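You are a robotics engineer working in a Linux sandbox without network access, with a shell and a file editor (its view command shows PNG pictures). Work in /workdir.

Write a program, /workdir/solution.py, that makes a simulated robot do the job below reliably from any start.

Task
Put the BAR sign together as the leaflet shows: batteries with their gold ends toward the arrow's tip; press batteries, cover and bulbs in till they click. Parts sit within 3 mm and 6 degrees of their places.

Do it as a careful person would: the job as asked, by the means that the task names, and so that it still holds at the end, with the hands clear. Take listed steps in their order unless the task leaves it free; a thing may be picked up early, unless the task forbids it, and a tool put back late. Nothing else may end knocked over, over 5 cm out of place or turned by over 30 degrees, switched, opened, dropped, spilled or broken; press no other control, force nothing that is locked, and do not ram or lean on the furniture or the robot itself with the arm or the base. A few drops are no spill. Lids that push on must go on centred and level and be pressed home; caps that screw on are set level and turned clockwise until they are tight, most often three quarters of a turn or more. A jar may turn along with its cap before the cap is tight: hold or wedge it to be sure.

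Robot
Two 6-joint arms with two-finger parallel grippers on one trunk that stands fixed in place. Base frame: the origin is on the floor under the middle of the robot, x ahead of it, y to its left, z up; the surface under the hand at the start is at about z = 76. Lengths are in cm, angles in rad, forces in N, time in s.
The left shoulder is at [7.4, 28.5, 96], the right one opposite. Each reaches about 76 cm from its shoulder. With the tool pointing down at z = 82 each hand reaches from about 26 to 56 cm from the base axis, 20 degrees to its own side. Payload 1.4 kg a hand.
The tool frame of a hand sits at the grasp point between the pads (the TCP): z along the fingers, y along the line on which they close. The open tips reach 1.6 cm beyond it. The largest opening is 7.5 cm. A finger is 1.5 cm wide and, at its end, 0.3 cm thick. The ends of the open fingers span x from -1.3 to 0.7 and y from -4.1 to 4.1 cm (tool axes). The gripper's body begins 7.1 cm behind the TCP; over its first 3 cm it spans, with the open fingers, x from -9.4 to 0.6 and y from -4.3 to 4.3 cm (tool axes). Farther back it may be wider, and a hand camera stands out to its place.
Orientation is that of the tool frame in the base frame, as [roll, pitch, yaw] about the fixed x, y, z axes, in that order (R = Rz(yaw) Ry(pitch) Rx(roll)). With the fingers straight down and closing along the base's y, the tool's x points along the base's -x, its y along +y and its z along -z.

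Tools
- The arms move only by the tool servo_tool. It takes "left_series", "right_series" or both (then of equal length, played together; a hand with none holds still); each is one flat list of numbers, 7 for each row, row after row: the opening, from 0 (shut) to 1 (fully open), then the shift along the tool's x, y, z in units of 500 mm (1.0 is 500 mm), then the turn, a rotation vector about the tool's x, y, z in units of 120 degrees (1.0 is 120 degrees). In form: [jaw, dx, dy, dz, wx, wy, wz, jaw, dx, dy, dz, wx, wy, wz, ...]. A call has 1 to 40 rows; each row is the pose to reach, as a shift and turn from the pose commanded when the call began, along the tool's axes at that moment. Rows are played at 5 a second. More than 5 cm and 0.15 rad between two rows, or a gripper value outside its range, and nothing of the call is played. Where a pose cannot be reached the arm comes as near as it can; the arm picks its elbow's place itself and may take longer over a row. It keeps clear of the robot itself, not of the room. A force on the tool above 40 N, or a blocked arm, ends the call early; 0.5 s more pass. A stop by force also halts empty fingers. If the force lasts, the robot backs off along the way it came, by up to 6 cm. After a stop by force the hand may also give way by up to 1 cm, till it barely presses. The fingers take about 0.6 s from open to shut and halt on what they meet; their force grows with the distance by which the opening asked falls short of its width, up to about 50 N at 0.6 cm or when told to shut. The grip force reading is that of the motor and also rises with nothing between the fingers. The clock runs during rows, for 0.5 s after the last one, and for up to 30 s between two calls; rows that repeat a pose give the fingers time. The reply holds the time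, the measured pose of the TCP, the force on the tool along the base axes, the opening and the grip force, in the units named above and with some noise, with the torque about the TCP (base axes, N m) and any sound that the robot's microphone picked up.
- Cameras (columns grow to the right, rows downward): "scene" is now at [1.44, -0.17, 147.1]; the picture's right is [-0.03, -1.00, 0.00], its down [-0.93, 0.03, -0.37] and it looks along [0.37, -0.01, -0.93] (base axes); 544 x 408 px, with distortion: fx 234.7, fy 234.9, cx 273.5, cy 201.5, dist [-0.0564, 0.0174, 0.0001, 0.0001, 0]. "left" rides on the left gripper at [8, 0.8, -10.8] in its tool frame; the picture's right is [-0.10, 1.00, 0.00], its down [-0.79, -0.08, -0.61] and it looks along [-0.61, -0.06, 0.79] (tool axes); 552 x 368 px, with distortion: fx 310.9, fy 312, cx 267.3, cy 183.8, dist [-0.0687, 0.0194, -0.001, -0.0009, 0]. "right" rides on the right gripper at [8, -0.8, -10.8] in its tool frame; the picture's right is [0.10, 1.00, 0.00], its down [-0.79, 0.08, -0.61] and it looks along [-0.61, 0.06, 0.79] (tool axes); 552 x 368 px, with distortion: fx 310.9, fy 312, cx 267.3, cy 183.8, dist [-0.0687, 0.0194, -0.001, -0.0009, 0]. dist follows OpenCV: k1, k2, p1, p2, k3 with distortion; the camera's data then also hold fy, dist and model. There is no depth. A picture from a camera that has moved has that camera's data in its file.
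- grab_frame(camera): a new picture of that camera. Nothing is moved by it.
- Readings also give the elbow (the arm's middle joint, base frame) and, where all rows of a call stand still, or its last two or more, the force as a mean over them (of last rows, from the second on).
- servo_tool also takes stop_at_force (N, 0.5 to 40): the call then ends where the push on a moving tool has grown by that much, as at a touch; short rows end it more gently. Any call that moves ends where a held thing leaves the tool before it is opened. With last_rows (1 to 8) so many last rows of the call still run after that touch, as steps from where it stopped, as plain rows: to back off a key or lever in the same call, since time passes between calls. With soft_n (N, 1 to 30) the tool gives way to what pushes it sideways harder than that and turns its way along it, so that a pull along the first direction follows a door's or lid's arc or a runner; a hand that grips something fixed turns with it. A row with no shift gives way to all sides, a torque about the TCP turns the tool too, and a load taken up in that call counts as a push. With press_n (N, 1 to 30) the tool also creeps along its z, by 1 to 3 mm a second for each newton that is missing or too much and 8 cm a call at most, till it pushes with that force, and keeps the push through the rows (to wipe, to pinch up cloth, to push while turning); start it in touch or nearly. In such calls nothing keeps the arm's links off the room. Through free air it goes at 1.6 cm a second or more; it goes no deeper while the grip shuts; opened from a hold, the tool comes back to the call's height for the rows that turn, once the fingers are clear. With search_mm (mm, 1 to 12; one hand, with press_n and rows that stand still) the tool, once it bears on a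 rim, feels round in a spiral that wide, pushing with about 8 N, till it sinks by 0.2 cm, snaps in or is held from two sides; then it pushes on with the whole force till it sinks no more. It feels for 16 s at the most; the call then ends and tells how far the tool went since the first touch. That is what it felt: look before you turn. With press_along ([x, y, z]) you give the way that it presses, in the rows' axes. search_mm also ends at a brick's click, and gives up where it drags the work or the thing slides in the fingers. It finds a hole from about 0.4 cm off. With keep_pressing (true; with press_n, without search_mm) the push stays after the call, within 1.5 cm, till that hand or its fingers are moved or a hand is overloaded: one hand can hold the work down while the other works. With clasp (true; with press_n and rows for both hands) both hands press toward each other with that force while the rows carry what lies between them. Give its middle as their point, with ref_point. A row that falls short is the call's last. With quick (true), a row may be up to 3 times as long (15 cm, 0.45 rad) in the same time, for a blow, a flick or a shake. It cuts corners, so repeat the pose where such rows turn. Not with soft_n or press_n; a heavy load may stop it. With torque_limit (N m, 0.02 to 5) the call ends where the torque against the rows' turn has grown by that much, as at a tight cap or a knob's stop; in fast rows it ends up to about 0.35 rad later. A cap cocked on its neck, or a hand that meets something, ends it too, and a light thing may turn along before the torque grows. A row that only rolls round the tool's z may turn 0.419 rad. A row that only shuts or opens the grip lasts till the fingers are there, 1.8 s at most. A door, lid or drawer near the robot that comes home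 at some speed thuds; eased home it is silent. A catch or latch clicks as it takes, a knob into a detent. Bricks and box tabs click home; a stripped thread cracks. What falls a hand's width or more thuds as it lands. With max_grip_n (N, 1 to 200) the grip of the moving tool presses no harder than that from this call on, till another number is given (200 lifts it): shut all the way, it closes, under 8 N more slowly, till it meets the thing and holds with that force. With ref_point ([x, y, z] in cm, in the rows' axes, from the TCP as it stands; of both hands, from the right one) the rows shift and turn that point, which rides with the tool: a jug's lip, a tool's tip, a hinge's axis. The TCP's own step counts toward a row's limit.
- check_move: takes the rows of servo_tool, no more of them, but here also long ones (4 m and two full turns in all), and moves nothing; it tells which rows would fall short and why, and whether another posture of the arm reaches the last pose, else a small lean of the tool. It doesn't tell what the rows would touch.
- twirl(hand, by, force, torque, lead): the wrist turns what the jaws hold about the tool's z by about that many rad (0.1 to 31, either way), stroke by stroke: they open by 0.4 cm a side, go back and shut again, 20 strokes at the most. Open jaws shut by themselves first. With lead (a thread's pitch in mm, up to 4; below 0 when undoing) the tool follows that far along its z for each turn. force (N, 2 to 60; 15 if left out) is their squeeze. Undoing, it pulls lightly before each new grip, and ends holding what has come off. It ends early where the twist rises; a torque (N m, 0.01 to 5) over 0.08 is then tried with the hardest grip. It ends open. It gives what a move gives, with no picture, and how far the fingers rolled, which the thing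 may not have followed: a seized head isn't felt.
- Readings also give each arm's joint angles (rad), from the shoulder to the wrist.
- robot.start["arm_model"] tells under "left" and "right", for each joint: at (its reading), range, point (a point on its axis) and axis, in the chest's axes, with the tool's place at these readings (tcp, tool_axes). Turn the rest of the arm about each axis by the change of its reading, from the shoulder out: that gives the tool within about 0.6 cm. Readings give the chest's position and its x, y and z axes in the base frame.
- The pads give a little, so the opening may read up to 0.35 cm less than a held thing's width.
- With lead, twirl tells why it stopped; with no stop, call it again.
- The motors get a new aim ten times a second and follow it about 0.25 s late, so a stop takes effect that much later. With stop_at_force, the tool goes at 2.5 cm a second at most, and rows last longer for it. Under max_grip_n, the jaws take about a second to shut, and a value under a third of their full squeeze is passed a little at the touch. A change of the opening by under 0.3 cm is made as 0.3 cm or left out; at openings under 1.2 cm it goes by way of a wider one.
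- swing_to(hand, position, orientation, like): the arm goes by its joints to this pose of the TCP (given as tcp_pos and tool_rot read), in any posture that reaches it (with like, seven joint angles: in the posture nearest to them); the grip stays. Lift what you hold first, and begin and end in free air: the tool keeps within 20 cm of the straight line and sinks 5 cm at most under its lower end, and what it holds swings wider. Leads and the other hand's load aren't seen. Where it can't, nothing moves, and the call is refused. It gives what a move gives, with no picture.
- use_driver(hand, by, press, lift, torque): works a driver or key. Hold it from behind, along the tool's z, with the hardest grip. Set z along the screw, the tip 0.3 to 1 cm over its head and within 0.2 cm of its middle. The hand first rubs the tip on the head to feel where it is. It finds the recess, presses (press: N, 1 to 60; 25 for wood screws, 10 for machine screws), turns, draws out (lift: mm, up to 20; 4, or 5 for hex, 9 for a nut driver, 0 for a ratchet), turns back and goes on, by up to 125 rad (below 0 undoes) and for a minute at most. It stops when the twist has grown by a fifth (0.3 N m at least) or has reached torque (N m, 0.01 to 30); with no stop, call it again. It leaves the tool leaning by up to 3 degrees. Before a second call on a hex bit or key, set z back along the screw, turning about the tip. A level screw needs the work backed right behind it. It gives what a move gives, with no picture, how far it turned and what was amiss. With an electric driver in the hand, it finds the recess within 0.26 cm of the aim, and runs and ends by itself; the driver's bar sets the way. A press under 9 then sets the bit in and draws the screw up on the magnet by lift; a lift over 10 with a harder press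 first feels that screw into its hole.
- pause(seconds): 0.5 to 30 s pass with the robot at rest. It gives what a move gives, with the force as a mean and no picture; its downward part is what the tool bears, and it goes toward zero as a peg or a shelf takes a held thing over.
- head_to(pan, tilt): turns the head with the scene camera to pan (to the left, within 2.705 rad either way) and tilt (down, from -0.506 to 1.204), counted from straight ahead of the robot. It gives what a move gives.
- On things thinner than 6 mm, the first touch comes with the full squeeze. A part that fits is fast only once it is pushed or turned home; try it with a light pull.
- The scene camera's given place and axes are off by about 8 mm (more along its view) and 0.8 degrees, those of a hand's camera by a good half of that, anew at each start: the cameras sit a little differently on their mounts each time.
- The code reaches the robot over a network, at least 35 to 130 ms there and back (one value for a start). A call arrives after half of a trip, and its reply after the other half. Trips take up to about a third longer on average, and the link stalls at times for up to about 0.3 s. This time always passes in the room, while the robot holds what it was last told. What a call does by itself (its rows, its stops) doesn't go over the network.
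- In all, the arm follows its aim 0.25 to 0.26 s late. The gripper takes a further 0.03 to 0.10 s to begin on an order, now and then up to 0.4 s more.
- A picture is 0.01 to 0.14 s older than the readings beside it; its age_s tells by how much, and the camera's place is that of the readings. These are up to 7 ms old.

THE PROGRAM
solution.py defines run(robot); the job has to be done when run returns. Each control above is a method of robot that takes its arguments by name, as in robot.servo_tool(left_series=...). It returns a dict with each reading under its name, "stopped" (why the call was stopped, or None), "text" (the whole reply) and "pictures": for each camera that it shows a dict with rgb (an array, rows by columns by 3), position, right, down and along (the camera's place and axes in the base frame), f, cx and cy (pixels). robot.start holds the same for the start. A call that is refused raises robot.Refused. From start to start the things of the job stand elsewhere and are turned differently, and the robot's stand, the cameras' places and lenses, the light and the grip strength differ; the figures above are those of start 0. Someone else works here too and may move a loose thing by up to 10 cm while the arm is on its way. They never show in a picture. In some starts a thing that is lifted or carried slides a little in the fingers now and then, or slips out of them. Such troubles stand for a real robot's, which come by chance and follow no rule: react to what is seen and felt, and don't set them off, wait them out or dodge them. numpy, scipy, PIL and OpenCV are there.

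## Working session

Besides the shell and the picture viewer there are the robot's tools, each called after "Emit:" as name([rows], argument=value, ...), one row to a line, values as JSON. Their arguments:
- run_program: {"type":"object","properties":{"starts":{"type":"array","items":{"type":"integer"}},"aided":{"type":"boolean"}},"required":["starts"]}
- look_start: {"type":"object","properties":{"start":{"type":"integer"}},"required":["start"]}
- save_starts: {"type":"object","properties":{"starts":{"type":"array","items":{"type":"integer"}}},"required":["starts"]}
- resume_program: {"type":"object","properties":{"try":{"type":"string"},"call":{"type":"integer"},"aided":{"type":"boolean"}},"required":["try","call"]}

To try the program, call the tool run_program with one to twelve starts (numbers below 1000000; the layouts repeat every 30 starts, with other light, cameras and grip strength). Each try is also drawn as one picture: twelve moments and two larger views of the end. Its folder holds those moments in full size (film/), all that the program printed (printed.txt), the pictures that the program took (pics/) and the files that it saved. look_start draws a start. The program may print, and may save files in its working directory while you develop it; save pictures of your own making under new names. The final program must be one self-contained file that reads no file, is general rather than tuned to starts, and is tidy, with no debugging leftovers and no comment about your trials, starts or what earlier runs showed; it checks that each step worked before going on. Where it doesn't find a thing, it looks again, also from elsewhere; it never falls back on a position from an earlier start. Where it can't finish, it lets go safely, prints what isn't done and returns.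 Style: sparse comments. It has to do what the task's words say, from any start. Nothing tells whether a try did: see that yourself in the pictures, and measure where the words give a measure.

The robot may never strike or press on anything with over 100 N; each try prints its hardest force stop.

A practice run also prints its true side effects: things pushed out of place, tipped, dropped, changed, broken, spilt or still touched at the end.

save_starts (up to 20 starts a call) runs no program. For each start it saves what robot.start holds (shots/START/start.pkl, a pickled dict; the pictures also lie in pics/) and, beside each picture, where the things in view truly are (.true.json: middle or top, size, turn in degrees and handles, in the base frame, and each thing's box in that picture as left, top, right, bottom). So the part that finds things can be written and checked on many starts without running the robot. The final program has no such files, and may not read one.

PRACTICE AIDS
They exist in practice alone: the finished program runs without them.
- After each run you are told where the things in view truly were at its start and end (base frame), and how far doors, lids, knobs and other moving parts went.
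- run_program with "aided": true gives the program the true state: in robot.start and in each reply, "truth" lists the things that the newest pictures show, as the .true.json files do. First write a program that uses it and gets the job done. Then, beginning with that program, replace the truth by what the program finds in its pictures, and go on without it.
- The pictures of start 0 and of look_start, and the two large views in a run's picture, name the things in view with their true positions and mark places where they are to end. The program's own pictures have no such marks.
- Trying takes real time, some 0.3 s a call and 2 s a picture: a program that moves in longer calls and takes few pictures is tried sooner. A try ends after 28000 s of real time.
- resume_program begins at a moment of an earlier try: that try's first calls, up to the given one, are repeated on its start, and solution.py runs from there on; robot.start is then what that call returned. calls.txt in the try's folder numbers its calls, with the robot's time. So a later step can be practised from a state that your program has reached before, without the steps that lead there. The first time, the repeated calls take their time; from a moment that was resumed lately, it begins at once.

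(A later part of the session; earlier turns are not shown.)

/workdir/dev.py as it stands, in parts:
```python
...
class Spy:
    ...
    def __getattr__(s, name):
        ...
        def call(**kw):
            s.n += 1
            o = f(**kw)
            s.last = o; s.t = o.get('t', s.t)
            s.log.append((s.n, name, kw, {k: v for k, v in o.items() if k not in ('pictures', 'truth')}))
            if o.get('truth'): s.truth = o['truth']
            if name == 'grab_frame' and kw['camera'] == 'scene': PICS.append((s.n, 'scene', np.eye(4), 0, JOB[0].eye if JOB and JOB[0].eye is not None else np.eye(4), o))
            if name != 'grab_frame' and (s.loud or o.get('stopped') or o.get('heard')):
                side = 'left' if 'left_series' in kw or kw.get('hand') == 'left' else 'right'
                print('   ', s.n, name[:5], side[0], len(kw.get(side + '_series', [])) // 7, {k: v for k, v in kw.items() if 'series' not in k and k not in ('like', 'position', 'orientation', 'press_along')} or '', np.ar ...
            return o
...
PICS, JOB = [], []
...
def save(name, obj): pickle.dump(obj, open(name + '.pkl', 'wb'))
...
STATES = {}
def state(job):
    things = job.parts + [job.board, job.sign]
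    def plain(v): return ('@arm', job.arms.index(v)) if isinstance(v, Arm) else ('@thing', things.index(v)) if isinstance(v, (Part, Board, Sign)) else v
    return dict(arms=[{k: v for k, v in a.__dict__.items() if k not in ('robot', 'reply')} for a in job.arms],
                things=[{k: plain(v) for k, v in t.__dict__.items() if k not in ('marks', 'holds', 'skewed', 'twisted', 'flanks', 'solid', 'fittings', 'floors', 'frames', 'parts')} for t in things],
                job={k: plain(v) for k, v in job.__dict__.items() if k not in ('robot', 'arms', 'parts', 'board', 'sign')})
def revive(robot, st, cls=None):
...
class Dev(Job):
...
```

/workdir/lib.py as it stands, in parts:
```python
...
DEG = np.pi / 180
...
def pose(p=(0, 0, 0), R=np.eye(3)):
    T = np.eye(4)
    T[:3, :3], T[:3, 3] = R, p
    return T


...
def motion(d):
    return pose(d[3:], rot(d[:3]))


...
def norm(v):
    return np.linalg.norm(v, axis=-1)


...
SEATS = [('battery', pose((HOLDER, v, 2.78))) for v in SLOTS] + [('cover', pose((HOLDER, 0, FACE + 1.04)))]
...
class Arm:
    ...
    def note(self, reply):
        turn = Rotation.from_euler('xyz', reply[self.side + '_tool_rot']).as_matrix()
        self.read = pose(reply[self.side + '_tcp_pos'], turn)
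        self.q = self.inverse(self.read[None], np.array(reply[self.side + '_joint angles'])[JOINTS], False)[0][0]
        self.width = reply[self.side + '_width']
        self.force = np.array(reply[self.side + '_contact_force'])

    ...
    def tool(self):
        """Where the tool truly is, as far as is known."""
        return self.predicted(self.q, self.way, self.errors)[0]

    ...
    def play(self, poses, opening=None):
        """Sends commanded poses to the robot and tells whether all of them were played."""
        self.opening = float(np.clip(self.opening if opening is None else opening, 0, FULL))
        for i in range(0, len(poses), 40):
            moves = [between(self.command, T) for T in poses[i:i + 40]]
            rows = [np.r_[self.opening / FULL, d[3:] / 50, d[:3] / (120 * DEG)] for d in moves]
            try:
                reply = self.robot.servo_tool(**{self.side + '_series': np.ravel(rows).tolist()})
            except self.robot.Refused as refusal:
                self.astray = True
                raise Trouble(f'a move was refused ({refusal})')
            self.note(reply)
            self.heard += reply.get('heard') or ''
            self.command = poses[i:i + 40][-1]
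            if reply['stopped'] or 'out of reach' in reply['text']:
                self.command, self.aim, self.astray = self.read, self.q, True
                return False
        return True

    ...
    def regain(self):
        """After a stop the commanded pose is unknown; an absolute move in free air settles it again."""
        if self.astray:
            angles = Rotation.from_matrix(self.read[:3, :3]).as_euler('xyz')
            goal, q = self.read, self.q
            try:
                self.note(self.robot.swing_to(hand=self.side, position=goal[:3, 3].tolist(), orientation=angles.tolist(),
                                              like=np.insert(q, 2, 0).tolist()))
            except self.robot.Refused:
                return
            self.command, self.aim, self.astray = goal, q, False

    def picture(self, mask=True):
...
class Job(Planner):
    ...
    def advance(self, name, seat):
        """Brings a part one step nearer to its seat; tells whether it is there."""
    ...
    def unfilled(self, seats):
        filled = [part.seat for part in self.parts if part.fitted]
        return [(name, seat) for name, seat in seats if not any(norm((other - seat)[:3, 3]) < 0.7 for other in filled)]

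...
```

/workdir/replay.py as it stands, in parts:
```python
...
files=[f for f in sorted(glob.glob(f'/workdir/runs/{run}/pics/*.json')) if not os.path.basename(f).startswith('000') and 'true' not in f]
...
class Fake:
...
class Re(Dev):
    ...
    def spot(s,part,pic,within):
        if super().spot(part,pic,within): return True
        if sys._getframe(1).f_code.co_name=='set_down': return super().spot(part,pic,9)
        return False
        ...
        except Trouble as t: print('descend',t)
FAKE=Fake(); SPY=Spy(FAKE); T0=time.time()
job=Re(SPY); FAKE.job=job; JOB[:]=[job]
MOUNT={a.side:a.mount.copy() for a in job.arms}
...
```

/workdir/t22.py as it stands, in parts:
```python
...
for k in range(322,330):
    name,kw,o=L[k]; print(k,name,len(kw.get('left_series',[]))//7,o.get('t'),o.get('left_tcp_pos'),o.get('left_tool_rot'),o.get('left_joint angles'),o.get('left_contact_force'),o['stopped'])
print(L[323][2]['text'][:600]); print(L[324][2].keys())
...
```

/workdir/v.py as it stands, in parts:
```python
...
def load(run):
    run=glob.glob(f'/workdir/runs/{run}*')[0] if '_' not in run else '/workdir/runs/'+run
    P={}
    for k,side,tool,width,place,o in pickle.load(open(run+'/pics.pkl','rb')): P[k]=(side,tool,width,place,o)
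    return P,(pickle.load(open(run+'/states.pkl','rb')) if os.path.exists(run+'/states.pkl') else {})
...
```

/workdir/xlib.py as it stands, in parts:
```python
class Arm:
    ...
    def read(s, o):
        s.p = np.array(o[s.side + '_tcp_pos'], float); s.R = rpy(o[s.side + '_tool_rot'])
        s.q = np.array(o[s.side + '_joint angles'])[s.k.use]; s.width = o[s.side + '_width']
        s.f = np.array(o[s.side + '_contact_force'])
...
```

View /workdir/v/a.png

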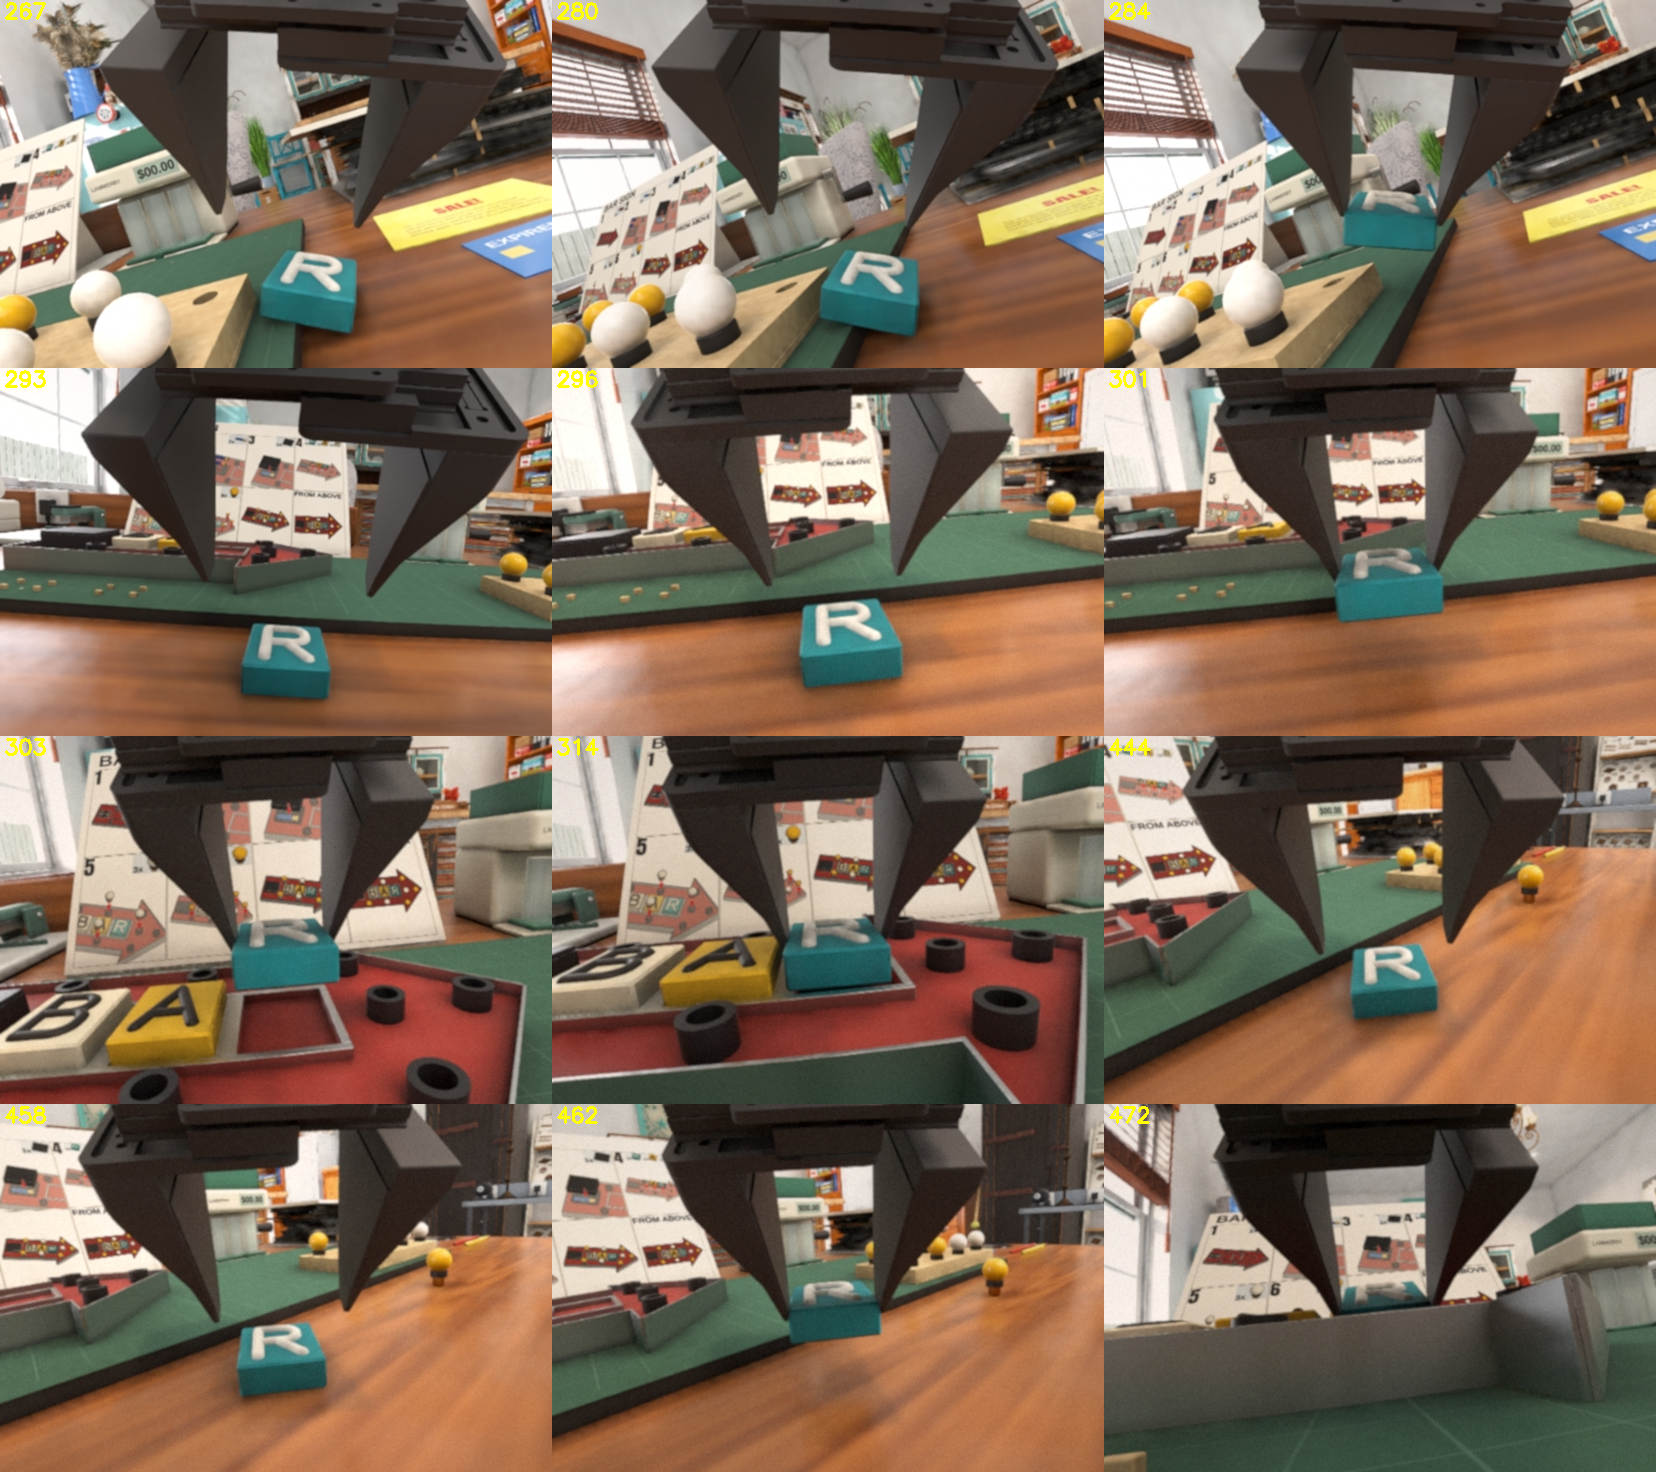

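```bash
cd /workdir && timeout 570 python3 replay.py 061_start104 104 > r104.txt 2>&1; grep -v differs r104.txt | tail -32 | cut -c1-190; python3 - <<'E'
import json,glob,numpy as np
for k in (244,251,258,267,280,296,301,303,305,314,319,336,424,444,458,462,464,466,468,472,477,571,577,582):
    f=glob.glob(f'/workdir/runs/061_start104/pics/{k:03d}_*.json')[0]; d=json.load(open(f))
    z=0.79*np.array(d['along'])-0.61*np.array(d['down']); print(k,'tilt %.0f z %.1f'%(np.degrees(np.arccos(-z[2]/np.linalg.norm(z))),d['position'][2]),end='; ')
E
```

```text
200  plan tile B 4.4 left tilt 31 span 4.4 direct True
204  spot tile B 120/0.86 [34.51  2.37 77.51] y179 t0 
205   landed [-0.  0. -0.]
208   held 82/0.73 d[-0.02 -0.01 -0.03] [0.1 0.9 0.5] w4.3500000000000005 at [-0.2  -0.01  2.09]
210   obs [-0.15 -0.65  3.44] [ 0.1  0.2 -0.3] sign 327/0.88 held 91/0.81 d[ 0.01  0.01 -0.03] [-0.1 -0.3 -0.4] w4.3500000000000005 
212   obs [-0.03 -0.17  1.78] [ 0.1  0.2 -0.4] sign 280/0.81 held 86/0.77 d[ 0.  0. -0.] [ 0.  -0.   0.2] w4.3500000000000005 
214   obs [-0.   -0.05  1.17] [-0.   0.2 -0.1] sign 268/0.82 held 85/0.76 d[ 0.   -0.    0.01] [0.2 0.  0.1] w4.3500000000000005 
218   obs [ 0.04  0.03 -0.02] [ 0.4 -0.8 -0.1] sign 215/0.75 held 75/0.78 d[-0.1   0.01  0.09] [-0.5 -1.1  0.3] w4.3500000000000005 
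223   seated True 
223 ADVANCE tile A [-0.41  0.  ] t 0 real 29
223  plan tile A 13.9 right tilt 25 span 4.6 direct False
227  spot tile A 99/0.99 [ 61.04 -23.36  78.19] y67 t0 
228   landed [0. 0. 0.]
232   held 74/0.94 d[ 0.08  0.03 -0.1 ] [0.8 0.3 0.8] w4.540911860723164 at [0.4  0.03 1.36]
232  set down 
234   held 72/0.90 d[ 0.   -0.    0.01] [-0.   0.2  0.2] w4.540911860723164 at [0.4  0.03 1.37]
241  spot tile A 104/1.00 [34.83 -5.51 76.78] y180 t1 
241 ADVANCE tile A [-0.41  0.  ] t 0 real 31
241  plan tile A 7.4 left tilt 36 span 4.4 direct True
244  spot tile A 101/0.97 [34.66 -5.65 77.42] y179 t0 
245   landed [-0.  0. -0.]
249   held 62/0.78 d[-0.03 -0.01 -0.01] [-0.  -0.5  0.1] w4.3500000000000005 at [ 0.08 -0.01  2.39]
251   obs [-0.6  -0.05  2.79] [0.6 1.9 0. ] sign 384/0.83 held 68/0.87 d[-0.03 -0.    0.03] [-0.4  0.9 -0.1] w4.3500000000000005 
253   obs [0.01 0.19 1.62] [ 0.1 -0.6  0.2] sign 328/0.78 held 70/0.90 d[-0.01  0.01  0.02] [-0.  -0.4 -0. ] w4.3500000000000005 
255   obs [-0.14 -0.1   0.99] [-0.2  0.7  0. ] sign 288/0.73 held 71/0.91 d[ 0.03 -0.01 -0.03] [0.2 0.4 0.2] w4.3500000000000005 
258   obs [ 0.08 -0.05 -0.06] [-0.  -1.  -0.6] sign 235/0.76 held 46/0.75 d[-0.02 -0.01  0.02] [ 0.5 -0.9  0.3] w4.3500000000000005 
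264   seated True 
264 ADVANCE tile R [4.99 0.  ] t 0 real 36
264  plan tile R 15.1 right tilt 49 span 4.7 direct True
267  spot tile R 119/0.94 [ 56.35 -48.57  77.81] y-99 t22 
268   landed [-0.  0.  0.]
MISMATCH right /workdir/runs/061_start104/pics/276_scene.json
244 tilt 32 z 86.5; 251 tilt 31 z 89.6; 258 tilt 33 z 86.1; 267 tilt 49 z 85.0; 280 tilt 57 z 83.3; 296 tilt 38 z 84.9; 301 tilt 38 z 85.2; 303 tilt 37 z 88.2; 305 tilt 37 z 85.8; 314 tilt 37 z 85.5; 319 tilt 36 z 88.1; 336 tilt 36 z 88.2; 424 tilt 37 z 85.6; 444 tilt 31 z 86.0; 458 tilt 36 z 84.9; 462 tilt 37 z 85.3; 464 tilt 37 z 88.7; 466 tilt 59 z 82.3; 468 tilt 60 z 79.8; 472 tilt 60 z 78.8; 477 tilt 52 z 84.3; 571 tilt 36 z 87.6; 577 tilt 37 z 88.7; 582 tilt 37 z 85.0; 
```

```bash
cd /workdir && python3 - <<'E'
s=open('replay.py').read()
head=s[:s.index('FAKE=Fake()')]
tail='''
# python3 tailr.py RUN START STATE SEEN_PIC SEAT_INDEX : part spotted in SEEN_PIC, then advance from the next picture
state_n,seen,k=map(int,sys.argv[3:6])
FAKE=Fake(); SPY=Spy(FAKE); T0=time.time()
st=pickle.load(open(f'/workdir/runs/R{run}/states.pkl','rb'))
job=revive(SPY,pickle.loads(st[state_n]),Re); FAKE.job=job; JOB[:]=[job]
base=Re(Spy(Fake())); MOUNT={a.side:a.mount.copy() for a in base.arms}
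job.arm=job.part=job.grip=None
name,seat=SEATS[k]
for n_,s_ in job.unfilled(SEATS[:k]):
    p=next(p for p in job.loose if p.name==n_); p.seat=s_; p.pose=job.sign.pose@s_
part=next(p for p in job.loose if p.name==name)
FAKE.i=[int(os.path.basename(f)[:3]) for f in files].index(seen)
arm=job.arms['right' in files[FAKE.i]]
os.makedirs(f'/workdir/runs/Q{run}_{seen}',exist_ok=True); os.chdir(f'/workdir/runs/Q{run}_{seen}')
pic=arm.picture(); part.sure=False
part.pose=pose(arm.tool[:3,3]*(1,1,0)+Z*77.5); print(Dev.spot(job,part,pic,8))
try:
    job.advance(name,seat)
except (Done,Trouble) as e: print('ended',repr(e))
finally:
    STATES['end']=pickle.dumps(state(job)); save('pics',PICS); save('states',STATES)
'''
open('tailr.py','w').write(head+tail)
E
python3 tailr.py 061_start104 104 264 293 5 2>&1 | cut -c1-200 | head -34; python3 tailr.py 061_start104 104 264 455 5 2>&1 | cut -c1-200 | head -18
```

```text
   pic 293 differs [-15.15  47.3   17.31] [  0.1 -42.7   2.9]
293  spot tile R 126/0.99 [39.84 -1.09 76.89] y-90 t1 
True
293 ADVANCE tile R [4.99 0.  ] t 0 real 2
293  plan tile R 9.4 left tilt 35 span 4.4 direct True
   pic 296 differs [-1.51  0.34  1.17] [-0.2 -4.8 -0. ]
296  spot tile R 120/0.94 [39.69 -1.09 77.5 ] y-90 t0 
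297   landed [-0.  0. -0.]
   pic 301 differs [-1.2   0.71  1.59] [-0.4 -4.3  0. ]
301   held 72/0.73 d[ 1.59  0.   -1.28] [0.3 4.5 0.4] w4.3500000000000005 at [0.46 0.   1.62]
   pic 303 differs [-0.19  0.45  0.48] [-0.8  0.1 -0. ]
303   obs [ 0.28 -0.13  3.17] [ 0.6 -0.5  0.3] sign 321/0.76 held 70/0.71 d[0.07 0.   0.  ] [-0.6 -0.6 -0.4] w4.3500000000000005 
   pic 305 differs [0.06 0.31 0.52] [-0.4 -0.1 -0.4]
305   obs [0.36 0.47 0.69] [0.3 0.4 0.3] sign 231/0.78 held 66/0.67 d[-0.06  0.    0.05] [0.1 0.5 0.4] w4.3500000000000005 
   pic 307 differs [0.33 0.25 0.29] [0.2 0.4 0.1]
307   obs [-0.02  0.59  0.77] [0.2 0.5 0.6] sign 218/0.76 held 67/0.67 d[-0.03  0.01  0.05] [-0.4  0.1 -0.2] w4.3500000000000005 
   pic 309 differs [-0.05  0.61  0.23] [-0.8  0.2  0.1]
309   obs [0.15 0.62 1.03] [0.4 0.  0.4] sign 235/0.82 held 67/0.67 d[ 0.01 -0.01 -0.02] [ 0.2 -0.2 -0.2] w4.3500000000000005 
   pic 311 differs [0.36 0.41 0.55] [-0.5  0.5  0. ]
311   obs [0.02 0.44 1.22] [0.1 0.5 0.1] sign 257/0.80 held 70/0.71 d[ 0.01  0.   -0.02] [0.2 0.  0.1] w4.3500000000000005 
   pic 314 differs [-3.21  0.1  -1.6 ] [ 0.8 -4.9 -1.3]
314   obs [0.04 0.39 0.62] [ 1.8 -0.4 -0.1] sign 204/0.78 held 53/0.62 d[ 0.01  0.01 -0.02] [-1.  -0.1  0.8] w4.3500000000000005 
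   pic 319 differs [0.23 0.2  0.52] [-0.5  0.5  0.7]
319   obs [0.01 0.14 2.89] [-0.5  0.4 -0.1] sign 323/0.77 held 73/0.73 d[-0.   -0.01  0.01] [ 0.7 -0.  -1. ] w4.3500000000000005 
   pic 321 differs [0.28 0.29 0.43] [-0.3  0.3 -0.1]
321   obs [0.1  0.45 0.69] [ 0.2  0.3 -0.1] sign 211/0.76 held 66/0.67 d[-0.01 -0.01  0.  ] [ 0.4 -0.   0.4] w4.3500000000000005 
324   obs [0.39 0.31 1.07] [ 0.2 -0.1  0.5] sign 231/0.81 held 68/0.69 d[ 0.01  0.01 -0.01] [-0.5  0.2 -0.1] w4.3500000000000005 
   pic 326 differs [0.   0.21 0.41] [-0.3  0.2 -0.1]
326   obs [0.25 0.17 0.84] [0.  0.1 0.1] sign 217/0.81 held 67/0.68 d[-0.01 -0.    0.02] [ 0.2 -0.1  0.1] w4.3500000000000005 
328   obs [0.2  0.27 0.83] [0.7 0.4 0.5] sign 227/0.82 held 70/0.71 d[-0.  0.  0.] [-0.4  0.1 -0.1] w4.3500000000000005 
   pic 331 differs [-3.63 -0.17 -1.34] [ 0.8 -5.9 -1.7]
331   obs [0.57 0.07 0.59] [ 0.  -1.6 -0.1] sign 181/0.77 held 67/0.68 d[-0.01 -0.   -0.  ] [ 0.3 -0.4 -0. ] w4.3500000000000005 
   pic 336 differs [0.19 0.4  0.52] [-0.4  0.4  0.3]
336   obs [-0.02  0.43  2.98] [0.2 0.6 0.1] sign 321/0.75 held 69/0.70 d[ 0.03 -0.   -0.04] [-0.   0.1 -0.3] w4.3500000000000005 
   pic 455 differs [-17.58  42.45   9.78] [ -3.4  -8.  -35.9]
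455  spot tile R 79/0.62 [39.69 -4.32 76.92] y52 t2 
True
455 ADVANCE tile R [4.99 0.  ] t 0 real 2
455  plan tile R 15.4 right tilt 2 span 4.4 direct False
MISMATCH right /workdir/runs/061_start104/pics/458_left.json
ended Done()
```

```bash
cd /workdir && cat > t82.py <<'E'
# does a stop / swing of one arm move the other arm's commanded pose?
import pickle,glob,numpy as np
exec(open('lib.py').read()); np.set_printoptions(precision=2,suppress=True,linewidth=200)
def T_(o,s): return pose(o[s+'_tcp_pos'],Rotation.from_euler('xyz',o[s+'_tool_rot']).as_matrix())
for f in sorted(glob.glob('runs/0[3-5]*/log.pkl')):
    L=pickle.load(open(f,'rb'))
    ev=[(n,name,kw,o) for n,name,kw,o in L if o.get('stopped') or name=='swing_to' or 'out of reach' in (o.get('text') or '')]
    if not ev: continue
    cmd={}; res={'left':[],'right':[]}
    for i,(n,name,kw,o) in enumerate(L):
        if 'left_tcp_pos' not in o: continue
        if not cmd:
            if n>5: break
            cmd={s:T_(o,s) for s in res}
        if name=='servo_tool':
            s='left' if 'left_series' in kw else 'right'; r=np.array(kw[s+'_series'][-7:])
            cmd[s]=cmd[s]@motion(np.r_[r[4:]*120*DEG,r[1:4]*50])
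            if o.get('stopped'): cmd[s]=T_(o,s)
            elif len(kw[s+'_series'])>7*10: res[s].append((n,T_(o,s)[:3,3]-cmd[s][:3,3]))
        if name=='swing_to': cmd[kw['hand']]=pose(kw['position'],Rotation.from_euler('xyz',kw['orientation']).as_matrix())
    if not cmd: continue
    n,name,kw,o=ev[0]; s='left' if 'left_series' in kw or kw.get('hand')=='left' else 'right'; other='left' if s=='right' else 'right'
    a=[r for k,r in res[other] if k<n]; b=[r for k,r in res[other] if k>n]
    print(f.split('/')[1],n,s,(o.get('stopped') or o['text'])[:110].replace('\n',' '))
    if len(a)>3 and len(b)>3: print('      other arm read-cmd before',np.median(a,0),len(a),'after',np.median(b,0),len(b))
E
python3 t82.py
```

```text
031_start46 422 right t: 811.1 left_tcp_pos: [19.95, 47.37, 98.96] left_tool_rot: [-3.134, -0.031, -3.121] left_contact_force: [1.2,
032_start44 70 left stopped in row 6 (left hand): the arm was blocked (hand on something outside); the commanded pose is now the m
035_start64 205 left stopped in row 10 (left hand): the held thing left the tool; the commanded pose is now the measured one
      other arm read-cmd before [ 0.04 -0.04  0.14] 31 after [ 0.11 -0.15 -0.17] 48
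048_start72 389 left t: 746.2 left_tcp_pos: [66.64, 10.11, 82.7] left_tool_rot: [-3.136, 0.895, -3.142] left_contact_force: [1.6, -
      other arm read-cmd before [0.04 0.03 0.13] 42 after [0.12 0.   0.12] 16
```

```bash
cd /workdir && cmp solution.py solution_058.py && wc -l solution.py && cat batt.py && ls tries 2>/dev/null | tail -5; ls
```

```text
1983 solution.py
# python3 batt.py RUN : the holder just before the cover goes on, seen from above (arrow's tip to the right)
import sys,glob,json,os,cv2,numpy as np
ims=[]
for d in sorted(glob.glob(f'/workdir/runs/{sys.argv[1]}_start*')):
    fs=[f for f in sorted(glob.glob(d+'/pics/*.json')) if 'true' not in f]
    J=[json.load(open(f)) for f in fs]
    rights=[i for i,f in enumerate(fs) if 'right' in f and int(os.path.basename(f)[:3])>45]
    i=max(k for k in range(rights[0]) if 'left' in fs[k]); j=J[i]
    im=cv2.imread(fs[i][:-5]+'.png'); p,r,dn,al=(np.array(j[k]) for k in ('position','right','down','along'))
    tcp=p+15.5*(al+0.0*dn); c=p+al*(79.5-p[2])/al[2]
    u,v=np.meshgrid(np.linspace(-8,8,300),np.linspace(-6,6,225))
    Q=np.stack([c[0]-v,c[1]-u,0*u+80.3],-1)-p
    x=Q@r/(Q@al)*j['f']+j['cx']; y=Q@dn/(Q@al)*j['f']+j['cy']
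    o=cv2.remap(im,x.astype('f4'),y.astype('f4'),cv2.INTER_CUBIC); o=(255*(o/255.)**.75).astype('u1')
    cv2.putText(o,d.split('start')[-1],(4,18),0,.6,(0,255,255),2); ims.append(o)
while len(ims)%5: ims.append(ims[0]*0)
cv2.imwrite('/workdir/v/a.png',np.vstack([np.hstack(ims[i:i+5]) for i in range(0,len(ims),5)]))
b1.pkl
b2.pkl
ba.pkl
ba.py
batt.py
bl.py
build.sh
bulbs.pkl
cal.py
calls.py
cam.py
col.py
dev.py
e1.py
e2.py
e3.py
e4.py
e60.py
ed.py
fba.py
ho.pkl
kin.py
lag.pkl
lib.py
log.sh
o1
o1.txt
o2
o2.txt
obs.py
p1.py
pba.py
pics
plist.py
q1.py
q2.py
q3.py
q4.py
q5.py
q6.py
q7.py
q8.py
q9.py
r104.txt
r25.txt
r59.txt
replay.py
replay59.py
runs
shots
solution.py
solution_049.py
solution_055.py
solution_058.py
src
src_bak_030
src_bak_034
src_bak_039
src_bak_041
src_bak_047
src_bak_055
src_bak_058
start0
sumry.py
t1.py
t10.py
t11.py
t12.py
t13.py
t14.py
t15.py
t16.py
t17.py
t18.py
t19.py
t2.py
t20.py
t21.py
t22.py
t23.py
t24.py
t25.py
t26.py
t27.py
t28.py
t29.py
t3.py
t30.py
t31.py
t32.py
t33.py
t34.py
t35.py
t36.py
t37.py
t38.py
t39.py
t4.py
t40.py
t41.py
t42.py
t43.py
t44.py
t45.py
t46.py
t47.py
t48.py
t49.py
t5.py
t50.py
t51.py
t52.py
t6.py
t60.py
t61.py
t62.py
t63.py
t64.py
t65.py
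t66.py
t67.py
t68.py
t69.py
t7.py
t70.py
t71.py
t72.py
t8.py
t80.py
t81.py
t82.py
t9.py
tailr.py
tools.py
truths.py
tv.py
v
v.py
view.py
x.py
x2.py
xlib.py
xr.py
```

```bash
cd /workdir && python3 batt.py 061; grep -n "astray\|def regain\|def use\|def empty_hands\|def play" solution.py
```

```text
911:        self.command, self.aim, self.astray = self.read, self.q, False
1007:    def play(self, poses, opening=None):
1016:                self.astray = True
1022:                self.command, self.aim, self.astray = self.read, self.q, True
1118:    def regain(self):
1120:        if self.astray:
1128:            self.command, self.aim, self.astray = goal, q, False
1208:    def use(self, arm):
1840:                if arm.astray or arm.force[2] > 26 + 20 * lift:
1917:    def empty_hands(self, name=None, seat=None):
```

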